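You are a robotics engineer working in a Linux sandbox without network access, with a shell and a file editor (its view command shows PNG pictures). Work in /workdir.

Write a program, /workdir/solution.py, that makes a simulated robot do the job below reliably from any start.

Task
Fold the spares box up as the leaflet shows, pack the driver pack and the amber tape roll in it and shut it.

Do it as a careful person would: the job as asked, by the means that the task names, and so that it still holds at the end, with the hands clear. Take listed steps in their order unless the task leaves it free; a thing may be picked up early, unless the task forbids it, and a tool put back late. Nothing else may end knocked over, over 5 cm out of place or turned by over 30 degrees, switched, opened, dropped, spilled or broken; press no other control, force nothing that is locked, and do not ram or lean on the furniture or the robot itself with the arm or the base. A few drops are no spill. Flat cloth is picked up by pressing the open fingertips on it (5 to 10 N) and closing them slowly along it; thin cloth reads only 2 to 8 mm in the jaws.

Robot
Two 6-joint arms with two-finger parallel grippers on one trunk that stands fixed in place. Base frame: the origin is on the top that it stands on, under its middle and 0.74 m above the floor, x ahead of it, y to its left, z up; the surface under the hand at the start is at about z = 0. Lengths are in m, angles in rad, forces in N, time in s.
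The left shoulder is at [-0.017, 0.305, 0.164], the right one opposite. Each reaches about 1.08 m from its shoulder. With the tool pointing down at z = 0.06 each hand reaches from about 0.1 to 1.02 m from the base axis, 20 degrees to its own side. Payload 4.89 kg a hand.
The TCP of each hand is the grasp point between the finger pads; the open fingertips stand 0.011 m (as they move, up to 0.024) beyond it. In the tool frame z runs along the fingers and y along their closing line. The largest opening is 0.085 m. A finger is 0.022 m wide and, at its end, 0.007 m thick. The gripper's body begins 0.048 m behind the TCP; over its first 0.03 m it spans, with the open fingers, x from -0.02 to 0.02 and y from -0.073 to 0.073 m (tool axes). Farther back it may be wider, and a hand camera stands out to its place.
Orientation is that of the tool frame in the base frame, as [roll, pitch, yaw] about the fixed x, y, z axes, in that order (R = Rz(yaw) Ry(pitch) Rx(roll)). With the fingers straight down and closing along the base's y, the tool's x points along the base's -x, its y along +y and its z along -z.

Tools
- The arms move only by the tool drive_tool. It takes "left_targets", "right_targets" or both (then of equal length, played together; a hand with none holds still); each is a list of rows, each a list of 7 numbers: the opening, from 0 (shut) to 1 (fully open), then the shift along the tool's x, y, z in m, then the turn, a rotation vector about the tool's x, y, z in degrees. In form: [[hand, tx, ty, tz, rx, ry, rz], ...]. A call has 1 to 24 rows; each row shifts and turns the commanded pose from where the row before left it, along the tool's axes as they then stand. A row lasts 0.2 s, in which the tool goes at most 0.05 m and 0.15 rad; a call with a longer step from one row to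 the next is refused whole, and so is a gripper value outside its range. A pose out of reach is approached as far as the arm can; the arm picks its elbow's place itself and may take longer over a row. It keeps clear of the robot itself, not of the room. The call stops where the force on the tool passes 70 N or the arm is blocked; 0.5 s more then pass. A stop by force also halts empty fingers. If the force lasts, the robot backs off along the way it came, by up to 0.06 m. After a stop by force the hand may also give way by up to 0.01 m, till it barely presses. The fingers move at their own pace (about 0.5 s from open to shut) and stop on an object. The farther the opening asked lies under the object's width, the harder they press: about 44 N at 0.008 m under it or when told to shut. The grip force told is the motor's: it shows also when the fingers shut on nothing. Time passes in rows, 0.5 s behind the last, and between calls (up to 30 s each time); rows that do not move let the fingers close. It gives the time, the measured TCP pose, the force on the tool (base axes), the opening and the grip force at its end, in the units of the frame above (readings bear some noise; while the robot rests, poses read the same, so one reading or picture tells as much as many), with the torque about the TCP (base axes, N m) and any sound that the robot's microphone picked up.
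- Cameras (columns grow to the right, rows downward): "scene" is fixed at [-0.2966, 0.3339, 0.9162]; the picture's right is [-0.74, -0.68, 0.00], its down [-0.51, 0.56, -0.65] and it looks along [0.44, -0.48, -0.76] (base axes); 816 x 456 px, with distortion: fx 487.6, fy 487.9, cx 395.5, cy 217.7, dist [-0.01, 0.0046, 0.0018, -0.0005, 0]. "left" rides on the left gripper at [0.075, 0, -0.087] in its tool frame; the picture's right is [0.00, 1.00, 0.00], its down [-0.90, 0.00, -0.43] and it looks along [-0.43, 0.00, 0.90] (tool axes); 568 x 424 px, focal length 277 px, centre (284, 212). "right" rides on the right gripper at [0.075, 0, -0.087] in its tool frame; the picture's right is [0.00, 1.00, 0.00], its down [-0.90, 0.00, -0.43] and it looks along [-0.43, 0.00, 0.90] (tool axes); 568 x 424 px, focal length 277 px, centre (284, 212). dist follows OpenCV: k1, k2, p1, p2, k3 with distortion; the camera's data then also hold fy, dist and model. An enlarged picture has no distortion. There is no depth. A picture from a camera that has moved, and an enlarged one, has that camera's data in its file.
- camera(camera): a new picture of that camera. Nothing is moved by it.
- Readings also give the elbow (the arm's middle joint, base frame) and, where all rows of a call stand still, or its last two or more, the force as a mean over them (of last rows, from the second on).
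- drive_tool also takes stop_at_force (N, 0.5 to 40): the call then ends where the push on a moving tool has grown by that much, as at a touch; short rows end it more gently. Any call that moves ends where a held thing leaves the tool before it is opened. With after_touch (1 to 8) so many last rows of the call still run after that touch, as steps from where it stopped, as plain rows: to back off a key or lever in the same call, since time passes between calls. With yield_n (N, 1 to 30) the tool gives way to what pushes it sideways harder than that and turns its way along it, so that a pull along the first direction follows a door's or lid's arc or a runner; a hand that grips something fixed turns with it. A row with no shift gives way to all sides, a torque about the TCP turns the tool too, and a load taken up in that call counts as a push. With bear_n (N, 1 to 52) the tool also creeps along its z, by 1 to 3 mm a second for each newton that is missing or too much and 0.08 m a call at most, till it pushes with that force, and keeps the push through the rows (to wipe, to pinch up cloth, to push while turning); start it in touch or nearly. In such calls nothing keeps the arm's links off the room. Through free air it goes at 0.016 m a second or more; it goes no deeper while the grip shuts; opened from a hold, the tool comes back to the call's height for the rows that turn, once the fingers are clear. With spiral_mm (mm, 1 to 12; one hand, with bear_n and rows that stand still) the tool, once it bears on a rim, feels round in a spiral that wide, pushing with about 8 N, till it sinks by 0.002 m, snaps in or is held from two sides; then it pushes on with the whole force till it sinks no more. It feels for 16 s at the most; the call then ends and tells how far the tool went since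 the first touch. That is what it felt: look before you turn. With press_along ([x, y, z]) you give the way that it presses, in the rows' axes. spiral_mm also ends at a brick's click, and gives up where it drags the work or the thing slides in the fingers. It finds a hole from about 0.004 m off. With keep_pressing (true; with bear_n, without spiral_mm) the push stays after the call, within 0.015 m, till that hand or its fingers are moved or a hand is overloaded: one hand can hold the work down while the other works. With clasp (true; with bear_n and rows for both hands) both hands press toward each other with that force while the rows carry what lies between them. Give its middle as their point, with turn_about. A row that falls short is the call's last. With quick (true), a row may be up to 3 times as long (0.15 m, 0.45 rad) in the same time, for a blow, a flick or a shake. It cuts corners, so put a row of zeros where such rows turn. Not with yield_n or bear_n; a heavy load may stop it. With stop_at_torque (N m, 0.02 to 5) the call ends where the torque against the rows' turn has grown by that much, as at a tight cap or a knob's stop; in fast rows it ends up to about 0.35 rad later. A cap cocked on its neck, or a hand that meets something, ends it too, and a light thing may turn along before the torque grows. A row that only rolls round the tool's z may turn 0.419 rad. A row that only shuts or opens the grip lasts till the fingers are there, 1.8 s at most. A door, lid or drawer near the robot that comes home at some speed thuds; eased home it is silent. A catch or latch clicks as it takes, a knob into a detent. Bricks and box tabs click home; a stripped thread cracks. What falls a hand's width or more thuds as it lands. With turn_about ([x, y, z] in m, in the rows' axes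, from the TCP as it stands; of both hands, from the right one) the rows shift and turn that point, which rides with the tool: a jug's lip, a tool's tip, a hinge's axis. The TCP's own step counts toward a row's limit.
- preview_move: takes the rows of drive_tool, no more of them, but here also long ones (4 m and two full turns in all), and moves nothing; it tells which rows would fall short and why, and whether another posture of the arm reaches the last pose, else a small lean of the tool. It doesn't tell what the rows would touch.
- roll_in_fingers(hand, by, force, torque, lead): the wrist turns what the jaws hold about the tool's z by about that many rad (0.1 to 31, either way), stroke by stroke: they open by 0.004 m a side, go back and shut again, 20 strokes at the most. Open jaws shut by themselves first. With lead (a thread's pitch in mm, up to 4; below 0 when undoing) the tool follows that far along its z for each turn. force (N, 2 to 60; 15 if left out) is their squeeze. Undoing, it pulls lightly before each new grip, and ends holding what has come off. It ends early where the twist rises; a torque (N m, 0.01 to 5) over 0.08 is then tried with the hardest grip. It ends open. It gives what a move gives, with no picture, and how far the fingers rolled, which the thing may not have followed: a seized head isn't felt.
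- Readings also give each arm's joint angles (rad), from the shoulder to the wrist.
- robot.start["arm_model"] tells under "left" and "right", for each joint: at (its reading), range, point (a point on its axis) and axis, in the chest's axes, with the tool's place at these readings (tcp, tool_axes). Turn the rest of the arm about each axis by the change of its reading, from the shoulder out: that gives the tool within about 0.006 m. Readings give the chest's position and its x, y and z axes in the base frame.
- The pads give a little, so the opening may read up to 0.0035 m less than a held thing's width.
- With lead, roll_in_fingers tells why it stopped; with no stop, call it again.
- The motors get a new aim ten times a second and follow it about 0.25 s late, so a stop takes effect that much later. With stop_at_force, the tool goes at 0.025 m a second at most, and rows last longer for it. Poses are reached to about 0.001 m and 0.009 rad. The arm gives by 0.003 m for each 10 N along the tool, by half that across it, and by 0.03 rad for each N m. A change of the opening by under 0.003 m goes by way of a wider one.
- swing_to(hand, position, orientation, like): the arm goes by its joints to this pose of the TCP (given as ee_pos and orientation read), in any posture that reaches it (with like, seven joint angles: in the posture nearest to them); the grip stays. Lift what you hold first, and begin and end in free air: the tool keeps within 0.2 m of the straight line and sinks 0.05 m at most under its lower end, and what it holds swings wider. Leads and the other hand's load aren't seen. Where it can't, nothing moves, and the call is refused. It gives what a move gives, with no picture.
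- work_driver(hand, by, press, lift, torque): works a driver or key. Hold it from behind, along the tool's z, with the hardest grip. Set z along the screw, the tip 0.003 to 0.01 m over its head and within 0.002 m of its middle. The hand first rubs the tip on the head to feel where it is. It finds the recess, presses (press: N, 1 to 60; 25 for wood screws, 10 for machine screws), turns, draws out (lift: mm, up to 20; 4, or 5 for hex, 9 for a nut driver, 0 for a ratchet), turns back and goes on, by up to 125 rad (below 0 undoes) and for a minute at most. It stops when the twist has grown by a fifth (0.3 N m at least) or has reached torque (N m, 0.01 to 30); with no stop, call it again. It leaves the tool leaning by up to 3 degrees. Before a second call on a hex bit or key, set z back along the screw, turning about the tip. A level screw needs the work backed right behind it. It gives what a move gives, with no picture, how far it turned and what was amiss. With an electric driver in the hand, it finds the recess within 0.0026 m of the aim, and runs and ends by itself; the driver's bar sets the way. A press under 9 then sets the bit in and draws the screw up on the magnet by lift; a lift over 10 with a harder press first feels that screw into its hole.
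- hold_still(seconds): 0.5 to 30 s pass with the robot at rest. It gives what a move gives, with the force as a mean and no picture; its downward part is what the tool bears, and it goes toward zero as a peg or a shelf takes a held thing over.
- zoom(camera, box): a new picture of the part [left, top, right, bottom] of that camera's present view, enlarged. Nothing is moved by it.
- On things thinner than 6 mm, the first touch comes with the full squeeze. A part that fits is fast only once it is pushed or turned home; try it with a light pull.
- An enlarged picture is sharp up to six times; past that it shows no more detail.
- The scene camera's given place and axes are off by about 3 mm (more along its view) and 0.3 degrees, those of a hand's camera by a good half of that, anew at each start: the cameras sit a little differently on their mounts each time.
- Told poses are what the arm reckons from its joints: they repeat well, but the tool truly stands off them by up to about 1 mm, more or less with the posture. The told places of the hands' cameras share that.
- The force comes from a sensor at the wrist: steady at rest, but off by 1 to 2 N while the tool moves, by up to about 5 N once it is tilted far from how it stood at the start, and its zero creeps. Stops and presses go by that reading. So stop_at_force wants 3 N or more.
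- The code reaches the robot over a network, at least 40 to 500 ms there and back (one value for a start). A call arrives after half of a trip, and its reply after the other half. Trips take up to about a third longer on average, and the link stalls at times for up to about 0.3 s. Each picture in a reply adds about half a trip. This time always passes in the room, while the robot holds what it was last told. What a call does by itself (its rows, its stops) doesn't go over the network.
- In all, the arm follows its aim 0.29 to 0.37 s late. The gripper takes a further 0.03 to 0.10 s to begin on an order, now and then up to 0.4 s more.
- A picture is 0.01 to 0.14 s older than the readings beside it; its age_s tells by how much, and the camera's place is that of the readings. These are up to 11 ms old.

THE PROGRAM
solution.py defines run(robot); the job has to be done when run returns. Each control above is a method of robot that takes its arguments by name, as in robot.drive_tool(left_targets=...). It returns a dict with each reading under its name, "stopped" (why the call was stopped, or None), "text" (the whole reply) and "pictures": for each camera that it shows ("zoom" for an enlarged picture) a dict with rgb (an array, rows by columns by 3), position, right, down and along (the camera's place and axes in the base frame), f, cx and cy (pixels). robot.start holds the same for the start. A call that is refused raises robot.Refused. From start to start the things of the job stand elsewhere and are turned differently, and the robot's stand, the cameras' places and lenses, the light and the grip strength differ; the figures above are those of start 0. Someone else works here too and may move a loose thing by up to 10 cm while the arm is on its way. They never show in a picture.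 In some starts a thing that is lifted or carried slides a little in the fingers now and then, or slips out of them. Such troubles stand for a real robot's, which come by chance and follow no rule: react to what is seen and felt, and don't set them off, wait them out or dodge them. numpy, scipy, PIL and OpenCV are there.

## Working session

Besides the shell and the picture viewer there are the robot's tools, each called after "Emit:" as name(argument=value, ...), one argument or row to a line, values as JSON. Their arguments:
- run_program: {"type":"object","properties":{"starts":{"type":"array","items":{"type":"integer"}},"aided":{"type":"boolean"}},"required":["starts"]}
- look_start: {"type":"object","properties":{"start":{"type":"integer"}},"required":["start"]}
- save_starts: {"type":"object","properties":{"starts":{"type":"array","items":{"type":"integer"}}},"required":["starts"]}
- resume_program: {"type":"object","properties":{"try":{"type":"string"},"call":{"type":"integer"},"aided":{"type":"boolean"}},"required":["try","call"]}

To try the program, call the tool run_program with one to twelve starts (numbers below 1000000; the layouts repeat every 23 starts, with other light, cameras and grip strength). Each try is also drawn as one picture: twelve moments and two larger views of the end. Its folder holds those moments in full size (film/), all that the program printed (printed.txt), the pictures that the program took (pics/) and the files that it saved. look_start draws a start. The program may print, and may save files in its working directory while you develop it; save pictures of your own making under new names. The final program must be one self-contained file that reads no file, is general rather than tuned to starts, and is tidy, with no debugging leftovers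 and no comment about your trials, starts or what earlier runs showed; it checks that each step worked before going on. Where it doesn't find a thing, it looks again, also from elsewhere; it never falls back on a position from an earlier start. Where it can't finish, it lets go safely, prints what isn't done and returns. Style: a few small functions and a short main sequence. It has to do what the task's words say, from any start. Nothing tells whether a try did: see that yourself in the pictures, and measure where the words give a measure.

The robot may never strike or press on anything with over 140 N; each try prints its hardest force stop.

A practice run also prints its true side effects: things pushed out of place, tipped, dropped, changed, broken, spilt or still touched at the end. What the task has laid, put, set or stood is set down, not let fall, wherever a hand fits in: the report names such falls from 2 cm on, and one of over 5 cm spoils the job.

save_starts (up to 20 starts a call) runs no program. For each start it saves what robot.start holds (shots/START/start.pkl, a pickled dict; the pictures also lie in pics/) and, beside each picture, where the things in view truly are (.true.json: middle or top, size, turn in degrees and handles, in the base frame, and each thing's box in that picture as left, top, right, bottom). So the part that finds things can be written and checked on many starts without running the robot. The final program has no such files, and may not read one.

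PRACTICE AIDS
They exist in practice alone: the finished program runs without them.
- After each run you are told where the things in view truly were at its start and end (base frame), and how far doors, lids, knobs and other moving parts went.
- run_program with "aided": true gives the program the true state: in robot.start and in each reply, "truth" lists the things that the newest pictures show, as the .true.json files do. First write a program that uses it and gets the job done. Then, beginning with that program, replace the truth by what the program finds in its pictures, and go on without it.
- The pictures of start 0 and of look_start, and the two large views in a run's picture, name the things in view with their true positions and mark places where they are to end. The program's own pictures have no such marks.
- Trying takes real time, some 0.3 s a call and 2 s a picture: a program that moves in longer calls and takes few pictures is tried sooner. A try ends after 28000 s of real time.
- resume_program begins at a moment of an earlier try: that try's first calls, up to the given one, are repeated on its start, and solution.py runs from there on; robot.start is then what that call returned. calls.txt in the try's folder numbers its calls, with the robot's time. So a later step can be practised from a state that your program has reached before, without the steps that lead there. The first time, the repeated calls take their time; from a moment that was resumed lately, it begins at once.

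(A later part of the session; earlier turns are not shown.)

```bash
cd /workdir; wc -l src/*.py dev/*.py; cat src/a_geom.py src/b_box.py
```

```text
  142 src/a_geom.py
   66 src/b_box.py
  230 src/c_motion.py
  241 src/d_vision.py
  217 src/e_strokes.py
  233 src/f_plan.py
   78 src/g_job.py
   16 dev/c1.py
   31 dev/data.py
   51 dev/dbg.py
   47 dev/fake.py
   29 dev/lay.py
   20 dev/m.py
   11 dev/q.py
    8 dev/s1.py
   34 dev/simplan.py
   44 dev/stub.py
    4 dev/t1.py
    3 dev/t2.py
    9 dev/t3.py
   14 dev/v1.py
    8 dev/zz.py
 1536 total
"""Fold the spares box, pack the driver pack and the amber tape roll in it, and shut it."""
import itertools

import cv2
import numpy as np
from scipy import ndimage
from scipy.spatial.distance import cdist
from scipy.spatial.transform import Rotation

HANDS = ("left", "right")
X, Y, Z = np.eye(3)


class Failed(Exception):
    """A step could not be done."""


# ---------------------------------------------------------------- geometry

def turn(axis, degrees):
    return cv2.Rodrigues(np.radians(degrees) * np.asarray(axis, float))[0]


def heading(degrees):
    return np.array([np.cos(np.radians(degrees)), np.sin(np.radians(degrees)), 0.0])


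def down(yaw, lean=0.0, toward=0.0):
    """Tool axes: fingers down, camera on the side `yaw`, wrist leaning by `lean` to `toward`."""
    return turn(heading(toward + 90), lean) @ turn(Z, yaw) @ np.diag([1.0, -1.0, -1.0])


def place(pose, points):
    """Base-frame places of points given in the frame pose = (x, y, yaw) on the table."""
    return np.asarray(points, float) @ turn(Z, pose[2]).T + [pose[0], pose[1], 0.0]


def local(pose, points):
    return (np.asarray(points, float) - [pose[0], pose[1], 0.0]) @ turn(Z, pose[2])


def wrap(degrees):
    return (degrees + 180.0) % 360.0 - 180.0


def other(hand):
    return HANDS[hand == "left"]


# ---------------------------------------------------------------- the arms

ARM_FOOT = np.array([0.06, -0.42, 0.164])       # right arm; the left one is its mirror image
UPPER, FORE, SIDESTEP, WRIST, TOOL = 0.425, 0.392, 0.134, 0.1, 0.242
JOINT_LOW = np.array([-2.93, -1.62, 0.25, -1.11, 0.25, -3.0])
JOINT_HIGH = np.array([2.93, 1.92, 2.75, 4.72, 2.89, 3.0])
MIRROR = {"left": np.array([1.0, -1.0, 1.0]), "right": np.ones(3)}
FULL_OPEN, FINGER_WIDE, FINGER_THICK = 0.085, 0.022, 0.007


def tip_depth(gap):
    """How far the fingertips stand beyond the TCP at this opening."""
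    return np.interp(gap, [0, 0.013, 0.026, 0.038, 0.051, 0.064, 0.075, 0.085],
                     [0.0233, 0.0237, 0.0233, 0.0222, 0.0203, 0.0174, 0.0141, 0.0104])


def joints_for(hand, p, R):
    """Elbow-up joint angles for (arrays of) tool poses; NaN where there are none."""
    m = MIRROR[hand]
    tx, tz = R[..., 0] * m, R[..., 2] * m
    w = p * m - TOOL * tz - ARM_FOOT
    with np.errstate(invalid="ignore"):
        pan = np.arctan2(w[..., 1], w[..., 0]) - np.arcsin(SIDESTEP / np.hypot(w[..., 0], w[..., 1]))
        out = np.stack([np.cos(pan), np.sin(pan), 0 * pan], -1)
        side = np.cross(Z, out)
        link = np.cross(tz, side)
        link /= np.linalg.norm(link, axis=-1, keepdims=True)
        w = w - WRIST * link
        far, high = (w * out).sum(-1), w[..., 2]
        elbow = np.arccos((far ** 2 + high ** 2 - UPPER ** 2 - FORE ** 2) / (2 * UPPER * FORE))
        lift = np.arctan2(far, high) - np.arctan2(FORE * np.sin(elbow), UPPER + FORE * np.cos(elbow))
        pitch = lift + elbow + np.arctan2(link[..., 2], (link * out).sum(-1))
        roll = np.arctan2((np.cross(tx, link) * tz).sum(-1), -(tx * link).sum(-1))
        q = np.stack([pan, lift, elbow, pitch, np.arccos((tz * side).sum(-1)), roll], -1)
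        return np.where(((q > JOINT_LOW) & (q < JOINT_HIGH)).all(-1, keepdims=True), q, np.nan)


def skeleton(hand, q):
    """Shoulder, elbow, wrist, sideways axis, wrist link, TCP and tool axes at joint angles q."""
    pan, lift, elbow, pitch, bend, roll = (q[..., i, None] for i in range(6))
    out = np.cos(pan) * X + np.sin(pan) * Y
    side = np.cross(Z, out)
    knee = ARM_FOOT + UPPER * (np.sin(lift) * out + np.cos(lift) * Z)
    wrist = knee + FORE * (np.sin(lift + elbow) * out + np.cos(lift + elbow) * Z)
    link = np.cos(pitch - lift - elbow) * out + np.sin(pitch - lift - elbow) * Z
    tz = np.cos(bend) * side + np.sin(bend) * np.cross(side, link)
    tx = -np.cos(roll) * link - np.sin(roll) * np.cross(tz, link)
    tcp = wrist + SIDESTEP * side + WRIST * link + TOOL * tz
    m = MIRROR[hand]
    axes = np.stack([tx * m, np.cross(tz * m, tx * m), tz * m], -1)
    return (ARM_FOOT + 0 * knee) * m, knee * m, wrist * m, side * m, link * m, tcp * m, axes


def chain(a, b, radius, count):
    """Spheres (x, y, z, radius) from a to b."""
    share = np.linspace(0, 1, count)[:, None]
    centres = np.asarray(a)[..., None, :] * (1 - share) + np.asarray(b)[..., None, :] * share
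    return np.concatenate([centres, np.full_like(centres[..., :1], radius)], -1)


def gripper_spheres(gap):
    """The gripper with its camera, in the tool frame."""
    half, tip = gap / 2, tip_depth(gap)
    spheres = [[0, 0, -0.072, 0.028], [0.083, 0, -0.099, 0.023], [0.055, 0, -0.115, 0.012],
               [-0.038, 0, -0.1, 0.027]]
    for s in (-1, 1):
        spheres += [[0, s * (half + 0.004), tip - 0.01, 0.012], [0, s * (half + 0.006), tip - 0.028, 0.012],
                    [0, s * (half + 0.018), tip - 0.052, 0.018], [0, s * (0.034 + half * 0.6), tip - 0.072, 0.02],
                    [0, s * (0.046 + half * 0.25), tip - 0.092, 0.021]]
    return np.array(spheres)


def arm_spheres(hand, q, gap):
    foot, knee, wrist, side, link, tcp, axes = skeleton(hand, q)
    hub, tz, grip = wrist + SIDESTEP * side, axes[..., 2], gripper_spheres(gap)
    centres = tcp[..., None, :] + grip[:, :3] @ np.swapaxes(axes, -1, -2)
    return np.concatenate([
        chain(foot - 0.13 * Z, foot + 0.01 * Z, 0.074, 3),
        chain(foot + 0.08 * side, foot + 0.15 * side, 0.068, 2),
        chain(foot + 0.138 * side, knee + 0.138 * side, 0.055, 10)[..., 1:-1, :],
        chain(knee + 0.15 * side, knee + 0.015 * side, 0.066, 3),
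        chain(knee + 0.007 * side, wrist + 0.007 * side, 0.045, 10)[..., 1:-1, :],
        chain(wrist - 0.01 * side, hub, 0.045, 4),
        chain(hub - 0.02 * link, hub + 0.06 * link, 0.045, 3),
        chain(tcp - 0.26 * tz, tcp - 0.12 * tz, 0.043, 6),
        np.concatenate([centres, np.broadcast_to(grip[:, 3:], centres[..., :1].shape)], -1)], -2)


TRUNK_LINKS, HAND_LINKS = slice(0, 13), slice(26, None)
MAST = np.concatenate([chain([-0.01, 0, 0.025], [-0.01, 0, 0.03], 0.048, 1),
                       chain([0.028, 0, 0.072], [-0.06, 0, 0.072], 0.034, 4),
                       chain([-0.02, 0, 0.1], [-0.14, 0, 0.8], 0.024, 26)])
FEET = np.concatenate([MAST] + [chain(ARM_FOOT * m - 0.15 * Z, ARM_FOOT * m, 0.078, 5) for m in MIRROR.values()])


# ---------------------------------------------------------------- the blank
# Its frame: origin under the middle of the floor panel, y toward the lid. Outlines are in mm.

CARD = 0.003


def both_halves(half):
    return half + [(-x, y) for x, y in reversed(half)]


def cut_blank():
    """name -> (parent, a point of the crease, the way from it into the panel, outline)."""
    panels = {
        "floor": (None, (0, 0), Y, both_halves([(86.3, -81.7), (86.3, 81.7)])),
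        "front": ("floor", (0, -81.7), -Y, both_halves([(87.8, -132.6), (87.8, -81.7)])),
        "rim": ("front", (0, -132.6), -Y, both_halves([(84, -139.4), (84, -132.6)])),
        "inner": ("rim", (0, -139.4), -Y, both_halves([(81, -188.3), (84, -139.4)])),
        "back": ("floor", (0, 81.7), Y, both_halves([(86.3, 81.7), (86.3, 132.6)])),
        "lid": ("back", (0, 132.6), Y, both_halves([(82.2, 132.6), (82.2, 285.6)])),
        "flap": ("lid", (0, 285.6), Y, both_halves([(76.5, 285.6), (64.7, 327.6)]))}
    for s, mark in ((-1, "-"), (1, "+")):
        wing = [(82.2, 138.2), (91, 140), (100, 146), (110, 157), (118, 171), (124, 186), (124, 262), (82.2, 278.5)]
        side = [(86.3, -78.8), (137.2, -78.8), (137.2, 78.8), (86.3, 78.8)]
        ear = [(89.3, 78.8), (135.3, 78.8), (135.3, 117), (125, 137), (89.3, 137)]
        panels["wing" + mark] = ("lid", (s * 82.2, 222), s * X, [(s * x, y) for x, y in wing])
        panels["side" + mark] = ("floor", (s * 86.3, 0), s * X, [(s * x, y) for x, y in side])
        for e, end in ((-1, "front ear"), (1, "back ear")):
            panels[end + mark] = ("side" + mark, (s * 112, e * 78.3), e * Y, [(s * x, e * y) for x, y in ear])
    lay = lambda mm: np.c_[np.reshape(mm, (-1, 2)) / 1000, np.full(np.size(mm) // 2, CARD / 2)]
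    return {name: (parent, lay(crease)[0], way, lay(outline)) for name, (parent, crease, way, outline) in panels.items()}


PANELS = cut_blank()


def panel_frame(name, folds):
    """Turn and shift that take a panel from the flat blank to where the folds (degrees) put it."""
    parent, crease, way, _ = PANELS[name]
    if parent is None:
        return np.eye(3), np.zeros(3)
    R, t = panel_frame(parent, folds)
    if not folds.get(name):
        return R, t
    bend = turn(np.cross(way, Z), folds[name])
    return R @ bend, t + R @ (crease - bend @ crease)


def folded(name, folds, points=None):
    R, t = panel_frame(name, folds)
    return (PANELS[name][3] if points is None else points) @ R.T + t


def panel_points(name, spacing):
    outline = PANELS[name][3]
    low, high = outline.min(0), outline.max(0)
    xs, ys = (np.linspace(low[i], high[i], 2 + int((high[i] - low[i]) / spacing)) for i in (0, 1))
    return np.array([[x, y, CARD / 2] for x in xs for y in ys])


def box_spheres(pose, folds, spacing=0.018, over=0.012):
    """The card that stands higher than `over`, as small spheres."""
    points = np.concatenate([folded(name, folds, panel_points(name, spacing)) for name in PANELS])
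    points = place(pose, points[points[:, 2] > over])
    return np.c_[points, np.full(len(points), 0.002)]
```

```bash
cd /workdir; cat src/c_motion.py
```

```text
# ---------------------------------------------------------------- clearance

LEAFLET_HALF, LEAFLET_TOP = 0.21, np.array([0.147, 0.265])     # from the middle of its lower edge
LEAFLET_DEEP, CLUTTER_TOP, FARTHEST_AHEAD = 0.195, 0.13, 0.73
CELL = 0.005
MAP = np.stack(np.meshgrid(np.arange(-0.4, 0.8, CELL), np.arange(-0.9, 0.9, CELL), 0.0, indexing="ij"), -1)[:, :, 0]


def gaps(spheres, obstacles):
    """Least distance to the obstacles for each set (last but one axis) of spheres."""
    if not len(obstacles) or not spheres.size:
        return np.full(spheres.shape[:-2], 1.0)
    flat = spheres.reshape(-1, 4)
    apart = (cdist(flat[:, :3], obstacles[:, :3]) - obstacles[:, 3]).min(1) - flat[:, 3]
    return apart.reshape(spheres.shape[:-1]).min(-1)


def leaflet_gaps(spheres, leaflet):
    if leaflet is None:
        return np.full(spheres.shape[:-2], 1.0)
    x, y, z = np.moveaxis(local(leaflet, spheres[..., :3]), -1, 0)
    up = np.clip((y * LEAFLET_TOP[0] + z * LEAFLET_TOP[1]) / (LEAFLET_TOP @ LEAFLET_TOP), 0, 1)
    face = np.hypot(y - up * LEAFLET_TOP[0], z - up * LEAFLET_TOP[1])
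    prop = np.hypot(np.maximum(y - LEAFLET_DEEP, 0), np.maximum(z - LEAFLET_TOP[1], 0))
    across = np.where(y * LEAFLET_TOP[1] > np.minimum(z, LEAFLET_TOP[1]) * LEAFLET_TOP[0], prop, face)
    return (np.hypot(across, np.maximum(abs(x) - LEAFLET_HALF, 0)) - spheres[..., 3]).min(-1)


def on_map(chart, points):
    """The chart's values under the points."""
    cell = np.clip(np.rint((points[..., :2] - MAP[0, 0, :2]) / CELL).astype(int), 0, np.array(chart.shape) - 1)
    return chart[cell[..., 0], cell[..., 1]]


class Room:
    """What stands round the job. Till it has been seen, the arms keep to the robot's own width."""

    def __init__(self):
        self.leaflet, self.walls = None, (-0.54, 0.54)
        self.to_edge = self.to_clutter = np.ones(MAP.shape[:2])

    def gaps(self, spheres):
        x, y, z, radius = np.moveaxis(spheres, -1, 0)
        clutter = np.hypot(on_map(self.to_clutter, spheres), np.maximum(z - CLUTTER_TOP, 0))
        walls = np.minimum.reduce([y - self.walls[0], self.walls[1] - y, FARTHEST_AHEAD - x]) + 0.01
        return np.minimum((np.minimum(clutter, walls) - radius).min(-1), leaflet_gaps(spheres, self.leaflet))

    def arm_gaps(self, spheres):
        """Clearance of an arm from the room, the table, the mast and its own trunk."""
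        hand, trunk = spheres[..., HAND_LINKS, None, :], spheres[..., None, TRUNK_LINKS, :]
        own = (np.linalg.norm(hand[..., :3] - trunk[..., :3], axis=-1) - hand[..., 3] - trunk[..., 3]).min((-1, -2))
        moving = spheres[..., 5:, :]
        table = (moving[..., :-10, 2] - moving[..., :-10, 3]).min(-1)
        return np.minimum.reduce([own - 0.011, table, gaps(moving, MAST), self.gaps(moving)])


def hand_spheres(poses):
    """Spheres of the gripper alone at each of these poses."""
    grips = [gripper_spheres(gap) for _, _, gap in poses]
    return np.array([np.c_[p + grip[:, :3] @ R.T, grip[:, 3]] for (p, R, _), grip in zip(poses, grips)])


def shifted(pose, by, gap=None):
    return pose[0] + by, pose[1], pose[2] if gap is None else gap


# ---------------------------------------------------------------- motion

ASIDE = {hand: (np.array([0.38, -0.3, 0.42]) * MIRROR[hand], down(180), 0.0) for hand in HANDS}


class Rig:
    """The robot, its commanded poses (position, axes, opening) and what is known to be around it."""

    def __init__(self, robot):
        self.robot, self.reading = robot, robot.start
        self.aim = {hand: (*self.measured(hand), min(self.opening(hand), FULL_OPEN)) for hand in HANDS}
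        self.box, self.offsets = None, {hand: np.zeros(3) for hand in HANDS}
        self.room, self.folds, self.items, self.clicks = Room(), {}, {}, 0
        self.random = np.random.default_rng(0)

    def measured(self, hand):
        turned = Rotation.from_euler("xyz", self.reading[hand + "_orientation"])
        return np.array(self.reading[hand + "_ee_pos"]), turned.as_matrix()

    def opening(self, hand):
        return self.reading[hand + "_opening"]

    def force(self, hand):
        return np.array(self.reading[hand + "_contact_force"])

    def joints(self, hand):
        return np.delete(self.reading[hand + "_joint angles"], 2)

    def spheres(self, hand):
        return arm_spheres(hand, self.joints(hand), self.aim[hand][2])

    def drive(self, hand, path, step=0.045, swing=0.14):
        """Takes the hand through the poses, at most `step` metres and `swing` rad a row."""
        todo, jolts = fine_steps([self.aim[hand]] + list(path), step, swing), 0
        for _ in range(len(todo) + 5):
            rows, last = rows_through(self.aim[hand], todo[:24])
            self.reading = self.robot.drive_tool(**{hand + "_targets": rows})
            stop, mate_aim = self.reading["stopped"] or "", self.aim[other(hand)]
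            self.clicks += self.reading["text"].count("click")
            if not stop and "out of reach" not in self.reading["text"]:
                self.aim[hand], todo = last, todo[24:]
                if not todo:
                    return
                continue
            for each in HANDS if stop else [hand]:
                self.aim[each] = (*self.measured(each), self.aim[each][2])
            # Slow work on the card goes on after a jolt. Card that bends between the fingers is
            # reported as lost, so the callers check their grip themselves.
            jolts += "force" in stop
            if not ("left the tool" in stop or "force" in stop and step < 0.02 and jolts < 3):
                break
            if np.linalg.norm(self.aim[other(hand)][0] - mate_aim[0]) > 0.003:
                self.drive(other(hand), [mate_aim], 0.002)
            reached = np.argmin([np.linalg.norm(p - self.aim[hand][0]) for p, _, _ in todo[:24]])
            todo = fine_steps([self.aim[hand]] + todo[reached:], step / (1 + jolts), swing)
        raise Failed(f"the {hand} arm was held up ({stop or 'out of reach'})")

    def wait(self, seconds):
        self.reading = self.robot.hold_still(seconds=seconds)

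    def obstacles(self, but=None):
        things = [[[*pose[:2], 0.0, 0.045]] for name, pose in self.items.items() if name != but]
        return np.concatenate([np.zeros((0, 4)), *things] + ([box_spheres(self.box, self.folds)] if self.box is not None else []))

    def route(self, hand, goal):
        """Joint angles along a clear way to the goal, or None."""
        start, end = joints_for(hand, *self.aim[hand][:2]), joints_for(hand, *goal[:2])
        start = self.joints(hand) if np.isnan(start).any() else start
        if np.isnan(end).any():
            return None
        things, mate = self.obstacles(), self.spheres(other(hand))

        def clearance(q):
            spheres = arm_spheres(hand, q, goal[2])
            low = spheres[..., -10:, 2].min(-1) - 0.02
            return np.minimum.reduce([self.room.arm_gaps(spheres), gaps(spheres, mate),
                                      gaps(spheres[..., 20:, :], things), low])

        at_ends = clearance(np.array([start, end]))
        for stops in self.detours(hand, goal, start, end) if gaps(arm_spheres(hand, end, goal[2]), mate) > 0.008 else []:
            corners = np.array([start, *stops, end])
            if np.isnan(corners).any():
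                continue
            q = np.concatenate([np.linspace(a, b, 2 + int(abs(b - a).max() / 0.05))[1:] for a, b in zip(corners, corners[1:])])
            need = np.minimum.reduce([np.full(len(q), 0.025)] + [
                gap - 0.003 + 0.03 * abs(q - edge).max(1) for gap, edge in zip(at_ends, (start, end))])
            if (clearance(q[::5]) >= need[::5]).all() and (clearance(q) >= need).all():
                return q
        return None

    def detours(self, hand, goal, start, end):
        yield []
        over = lambda pose, z: joints_for(hand, np.r_[pose[0][:2], max(z, pose[0][2])], pose[1])
        for z in (0.13, 0.18, 0.25, 0.33):
            yield [over(self.aim[hand], z), over(goal, z)]
        for spread in np.linspace(0.1, 0.7, 200):
            z = self.random.uniform(0.1, 0.35)
            a, b = over(self.aim[hand], z), over(goal, z)
            a, b = np.where(np.isnan(a), start, a), np.where(np.isnan(b), end, b)
            middle = (a + b) / 2 + spread * self.random.normal(size=6) * [1, 0.7, 0.7, 0, 0, 0]
            middle[3] = middle[1] + middle[2]
            middle = np.clip(middle, JOINT_LOW, JOINT_HIGH)
            yield [a, np.r_[middle[:5], a[5]], np.r_[middle[:5], b[5]], b]

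    def travel(self, hand, goal):
        """Goes to the goal through free air; tells whether there was a way."""
        if np.linalg.norm(self.aim[hand][0] - goal[0]) + 0.1 * np.linalg.norm(angle_between(self.aim[hand], goal)) < 3e-4:
            return True
        q = self.route(hand, goal)
        if q is None:
            return False
        tcp, axes = skeleton(hand, q)[5:]
        self.drive(hand, thinned([self.aim[hand]] + [(p, R, goal[2]) for p, R in zip(tcp, axes)]))
        if np.linalg.norm(self.measured(hand)[0] - goal[0]) > 0.0025:
            self.aim[hand] = (*self.measured(hand), goal[2])
            self.drive(hand, [goal])
        return True

    def gather(self, goals):
        """Takes the hands to these poses one after the other; a hand without one, or in the way, steps aside."""
        goals = {**ASIDE, **goals}
        for blocker in (None, *HANDS):
            if blocker:
                self.travel(blocker, shifted(ASIDE[blocker], 0, self.aim[blocker][2]))
            first = other(blocker or "right")
            if [self.travel(hand, goals[hand]) for hand in (first, other(first), first)][1:] == [True, True]:
                return
        raise Failed("the arms have no clear way")


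def angle_between(a, b):
    return Rotation.from_matrix(a[1].T @ b[1]).as_rotvec()


def rows_through(pose, path):
    """Rows for drive_tool, rounded so that no error adds up, and the pose at which they end."""
    rows = []
    for goal in path:
        shift = np.round(pose[1].T @ (goal[0] - pose[0]), 4)
        spin = np.round(np.degrees(angle_between(pose, goal)), 1)
        rows.append([float(value) for value in (np.clip(goal[2] / FULL_OPEN, 0, 1), *shift, *spin)])
        pose = pose[0] + pose[1] @ shift, pose[1] @ turn(spin, 1), goal[2]
    return rows, pose


def fine_steps(path, step, swing):
    steps = []
    for a, b in zip(path, path[1:]):
        spin = angle_between(a, b)
        count = int(np.ceil(max(np.linalg.norm(b[0] - a[0]) / step, np.linalg.norm(spin) / swing, 1)))
        for share in np.arange(1, count + 1) / count:
            steps.append((a[0] + share * (b[0] - a[0]), a[1] @ Rotation.from_rotvec(share * spin).as_matrix(), b[2]))
    return steps


def thinned(path):
    """Leaves out the poses that one row can skip."""
    kept = [path[0]]
    for pose, following in zip(path[1:], path[2:]):
        if np.linalg.norm(following[0] - kept[-1][0]) > 0.045 or np.linalg.norm(angle_between(kept[-1], following)) > 0.14:
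            kept.append(pose)
    return kept[1:] + [path[-1]]
```

```bash
cd /workdir; cat src/d_vision.py
```

```text
# ---------------------------------------------------------------- pictures

CAMERA_PLACE = np.array([0.075, 0, -0.087])
CAMERA_AXES = np.array([[0, 1, 0], [-0.903, 0, -0.43], [-0.43, 0, 0.903]])
PACK, ROLL = "driver pack", "amber tape roll"
SIZES = {PACK: (0.072, 0.046, 0.018), ROLL: (0.054, 0.054, 0.016)}


def behind_fingers(u, v, gap):
    """Whether a hand's own fingers may cover the ray with these slopes to the right and down."""
    return v > np.where(abs(u) < 4 * gap - 0.06, 0.4, 0.05 + 0.7 * np.maximum(abs(u) - 0.1 - 5 * gap, 0))


def screened(eye, points, spheres):
    """Which points the spheres hide from the eye."""
    rays, centres = points - eye, spheres[:, :3] - eye
    length = np.linalg.norm(rays, axis=-1, keepdims=True)
    ahead = rays / length @ centres.T
    nearest = np.clip(ahead, 0, length)
    return ((centres ** 2).sum(1) - 2 * nearest * ahead + nearest ** 2 < spheres[:, 3] ** 2).any(-1)


def sort_colours(rgb):
    """Layers that tell for each pixel, from -1 to 1, whether it is card, pack, roll or grey; and how light it is."""
    red, green, blue = np.moveaxis(np.log(cv2.GaussianBlur(rgb.astype(np.float32), (0, 0), 0.7) + 4), -1, 0)
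    redness, yellowness = red - green, green - blue
    pale = (abs(redness - 0.03) < 0.11) & (abs(yellowness - 0.06) < 0.14) & (green > 4.4) & (rgb.max(2) < 250)
    redness -= np.median(np.r_[redness[pale], 0.04])
    yellowness -= np.median(np.r_[yellowness[pale], 0.1])
    layers = {"card": np.minimum(redness + yellowness - 0.22, 3 * redness - 0.15) / 0.1,
              PACK: np.minimum.reduce([-redness - 0.18, 0.12 - 0.1 * redness - abs(yellowness + 0.05), green - 3.2]) / 0.08,
              ROLL: (redness - 0.2) / 0.18,
              "grey": (0.12 - abs(redness) - abs(yellowness)) / 0.04,
              "cut edge": cv2.GaussianBlur(cv2.morphologyEx(green, cv2.MORPH_BLACKHAT, np.ones((9, 9))), (0, 0), 1)}
    layers[PACK] = cv2.morphologyEx(layers[PACK], cv2.MORPH_CLOSE, np.ones((7, 7)))
    return {**{name: np.clip(layer, -1, 1) for name, layer in layers.items()}, "light": green}


class View:
    """A hand camera's picture. Its layers are 0 wherever the robot may be in the way."""

    def __init__(self, picture, offset, robot_spheres, gap):
        self.axes = np.array([picture[axis] for axis in ("right", "down", "along")])
        self.position, self.offset = np.array(picture["position"]), offset
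        self.focal, self.centre = picture["f"], np.array([picture["cx"], picture["cy"]]) - 0.5
        self.layers = sort_colours(picture["rgb"])
        rows, columns = np.indices(picture["rgb"].shape[:2])
        slopes = np.dstack([(np.dstack([columns, rows]) - self.centre) / self.focal, np.ones_like(rows)])
        self.rays = slopes @ self.axes
        covered = screened(self.position, self.position + self.rays[2::4, 2::4], robot_spheres + [0, 0, 0, 0.008])
        self.hide(behind_fingers(slopes[..., 0], slopes[..., 1], gap) | (cv2.resize(np.uint8(covered), rows.shape[::-1]) > 0))
        self.hide(ndimage.binary_dilation(self.layers[PACK] > 0.5, iterations=3), ["card"])

    def hide(self, where, names=None):
        for name in names or self.layers:
            self.layers[name][where] = 0
        self.fine = np.int8(100 * cv2.resize(self.layers["card"], None, fx=2, fy=2))

    def hide_leaflet(self, leaflet):
        if leaflet is not None:
            corners = [[x, *yz] for x in (-0.215, 0.215) for yz in ((0, 0), LEAFLET_TOP, (LEAFLET_DEEP, 0))]
            points = place(leaflet, np.concatenate([np.linspace(a, b, 30) for a, b in itertools.combinations(corners, 2)]))
            ahead = points[(points - self.position) @ self.axes[2] > 0.03]
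            self.hide(self.silhouette([ahead] if len(ahead) else [])[::2, ::2] > 0)

    def project(self, points):
        seen = (points - self.position) @ self.axes.T - self.offset
        return self.centre + self.focal * seen[..., :2] / np.maximum(seen[..., 2:], 0.01)

    def sample(self, name, points):
        pixels = np.float32(self.project(points))
        return cv2.remap(self.layers[name], pixels.reshape(len(pixels), -1, 2), None, cv2.INTER_NEAREST).reshape(pixels.shape[:-1])

    def silhouette(self, solids):
        """Convex solids drawn at twice the picture's size."""
        mask = np.zeros(2 * np.array(self.rays.shape[:2]), np.uint8)
        for corners in solids:
            cv2.fillConvexPoly(mask, cv2.convexHull(np.int32(32 * self.project(corners) + 8)), 1, shift=4)
        return mask

    def match(self, solids):
        """How many pixels of card the solids cover, less the others."""
        return cv2.sumElems(self.fine * self.silhouette(solids).view(np.int8))[0] / 400

    def rim(self, solids):
        """The card layer's known values along the solids' outline, positive where they agree with it."""
        inside = self.silhouette(solids)[::2, ::2]
        band = lambda width: cv2.morphologyEx(inside, cv2.MORPH_GRADIENT, np.ones((width, width))) > 0
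        values = (self.layers["card"] * (2.0 * inside - 1))[band(11) & ~band(5)]
        return values[values != 0]


def snap(rig, hand):
    body = np.r_[FEET, rig.spheres(hand)[:23], rig.spheres(other(hand))]
    view = View(rig.robot.camera(camera=hand)["pictures"][hand], rig.offsets[hand], body, rig.opening(hand))
    view.hide_leaflet(rig.room.leaflet)
    return view


# ---------------------------------------------------------------- finding things

def climb(score, best, moves, sizes):
    """Takes the moves, forward or back and in ever smaller sizes, as long as the score rises."""
    value = score(best)
    for size in sizes:
        before = None
        while before != value:
            before = value
            for move in np.r_[moves, -np.asarray(moves)] * size:
                while (trial := score(best + move)) > value:
                    best, value = best + move, trial
    return best, value


def seen_at(views, layer, points):
    """A layer's mean at each point over the views that show it; 0 where none does."""
    seen = np.array([view.sample(layer, points) for view in views])
    return seen.sum(0) / np.maximum((seen != 0).sum(0), 1)


def search(views, layer, points, weights, yaws):
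    """For each sixth of the yaws, the place on the table at which the weighted points meet most of a layer."""
    levels, cells = np.round(points[:, 2], 2), MAP[::2, ::2]
    charts = {z: np.pad(np.float32(seen_at(views, layer, MAP + z * Z)), 90) for z in set(levels)}
    found = []
    for yaw in yaws:
        shifts = 90 + np.rint(place((0, 0, yaw), points) / CELL).astype(int)
        total = sum(float(weight) * charts[z][i:i + MAP.shape[0]:2, j:j + MAP.shape[1]:2]
                    for (i, j, _), z, weight in zip(shifts, levels, weights))
        found.append((total.max(), *cells.reshape(-1, 3)[total.argmax(), :2], yaw))
    return [np.array(max(found[i:i + len(found) // 6])[1:]) for i in range(0, len(found), len(found) // 6)]


def lattice(xs, ys, z=0.0):
    return np.array(list(itertools.product(xs, ys, [z])))


def balanced(depth):
    """Weights for the contrast between the points inside a shape (depth over 0) and those outside."""
    inside, outside = np.clip(depth, 0, 1), np.clip(-depth, 0, 1)
    return inside / inside.sum() - outside / outside.sum()


def patterns():
    """thing -> (layer, points, weights, yaws to try, contrast that it must reach)."""
    drawings = [(x, up, 0) for x in (-0.15, -0.05, 0.05, 0.15) for up in (0.142, 0.227)] + [(-0.1, 0.05, 0), (0.1, 0.05, 0)]
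    sheet = lattice(np.linspace(-0.2, 0.2, 25), np.linspace(0.005, 0.29, 20))
    drawn = 0.042 - cdist(sheet * [1, 1.7, 0], np.multiply(drawings, [1, 1.7, 0])).min(1)
    pack = lattice(np.linspace(-0.052, 0.052, 27), np.linspace(-0.04, 0.04, 21), 0.009)
    ring = np.array([radius * heading(a) + 0.013 * Z for radius in np.arange(0.008, 0.039, 0.002) for a in range(0, 360, 15)])
    return {"leaflet": ("card", sheet @ turn(X, -61), balanced(drawn / 0.01), range(0, 360, 4), 0.6),
            PACK: (PACK, pack, balanced((np.divide(SIZES[PACK], 2) - abs(pack))[:, :2].min(1) / 0.012), range(0, 180, 15), 0.7),
            ROLL: (ROLL, ring, balanced(1 - abs(np.hypot(*ring.T[:2]) - 0.0215) / 0.006), range(0, 30, 5), 0.35)}


PATTERNS = patterns()
PLACE_MOVES = np.diag([0.001, 0.001, 0.4])


def find(views, thing, near=None):
    """Where the leaflet, the pack or the roll is, anywhere or near a place; None if it isn't seen."""
    layer, points, weights, yaws, enough = PATTERNS[thing]

    def contrast(pose):
        seen = seen_at(views, layer, place(pose, points))
        return weights @ np.where(seen == 0, np.mean(np.r_[seen[seen != 0], 0]), seen)

    guesses = search(views, layer, points, weights, yaws) if near is None else [near]
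    pose, value = max((climb(contrast, guess, PLACE_MOVES * [1, 1, 2], (8, 4, 2, 1)) for guess in guesses), key=lambda fit: fit[1])
    LAST[thing] = round(float(value), 2)
    return pose if value > enough else None
LAST = {}

def find_blank(views, folds):
    """Where the box lies, if it has this shape."""
    grid = lattice(np.arange(-0.17, 0.18, 0.02), np.arange(-0.23, 0.37, 0.02))
    apart = cdist(grid[:, :2], box_spheres((0, 0, 0), folds, 0.008, 0)[:, :2]).min(1)
    guesses = search(views, "card", grid[apart < 0.04], np.where(apart < 0.007, 1.0, -1.0)[apart < 0.04], range(0, 360, 4))
    return max((fit_box(views, guess, folds)[1] for guess in guesses), key=lambda box: agreement(views, box, folds))


CREASES = list(PANELS)[1:]
SLABS = {name: np.r_[panel[3] - CARD / 2 * Z, panel[3] + CARD / 2 * Z] for name, panel in PANELS.items()}
EAR_TOPS = {name: np.linspace(*PANELS[name][3][1:3], 14)[3:] for name in PANELS if "ear" in name}


def box_solids(box, folds):
    return [place(box, folded(name, folds, slab)) for name, slab in SLABS.items()]


def box_score(views, box, folds):
    solids = box_solids(box, folds)
    score = sum(view.match(solids) for view in views)
    if min(folds.get("side-", 0), folds.get("side+", 0)) > 60:
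        tops = place(box, np.concatenate([folded(name, folds, top) for name, top in EAR_TOPS.items()]))
        score += 40 * sum(view.sample("cut edge", tops).sum() for view in views)
    return score


def fit_box(views, box, folds, free=(), sizes=(8, 4, 2, 1, 0.5)):
    """Improves the box's place and the angles of the free creases: (score, place, folds)."""
    start = np.r_[box, [folds.get(name, 0) for name in free]]
    unit = dict(zip(free, 1.5 * np.eye(len(start))[3:]))
    moves = [np.r_[move, np.zeros(len(free))] for move in PLACE_MOVES] + list(unit.values())
    moves += [unit[name] - unit[PANELS[name][0]] for name in free if PANELS[name][0] in free and PANELS[name][1][0] == 0]
    moves.append(moves[2] + np.r_[0.0008 * heading(box[2])[:2], np.zeros(len(start) - 2)])
    split = lambda state: (state[:3], {**folds, **dict(zip(free, state[3:]))})
    score = lambda state: box_score(views, *split(state)) - 1.5 * abs(state - start)[3:].sum() - 50 * np.maximum(-4 - state[3:], 0).sum()
    state, value = climb(score, start, np.array(moves), sizes)
    return value, *split(state)


def agreement(views, box, folds):
    """The share of the box's outline that the pictures bear out."""
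    values = np.concatenate([view.rim(box_solids(box, folds)) for view in views])
    return (values > 0).sum() / (len(values) + 20)


def calibrate(rig, views):
    """Finds how far each camera sits off its told place, from views of the flat blank from all sides."""
    def score(state):
        rig.offsets["left"][:], rig.offsets["right"][:] = state[3:6], state[6:]
        return box_score(views, state[:3], {}) - 2e7 * (state[3:] ** 2).sum()

    state, _ = climb(score, np.r_[rig.box, np.zeros(6)], np.diag([0.001, 0.001, 0.4] + [0.001] * 6), (1, 0.5, 0.25))
    score(state)
    rig.box = state[:3]


def table_end(views, way, nearest):
    """How far along a base axis the table reaches before something darker and grey begins, or None."""
    out, along = np.arange(nearest, 1.1, CELL), np.arange(-0.9, 0.9, CELL)
    points = out[:, None, None] * way + along[:, None] * np.cross(Z, way)
    votes = 0
    for view in views:
        light = np.where(view.sample("grey", points) > 0, view.sample("light", points), np.nan)
        votes = votes + (((light[:-12] - light[3:-9] > 0.12) & (light[12:] > 0)).sum(1) > 30)
    found = np.flatnonzero(votes >= 2)
    return out[found[0] + 2] if len(found) else None
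```

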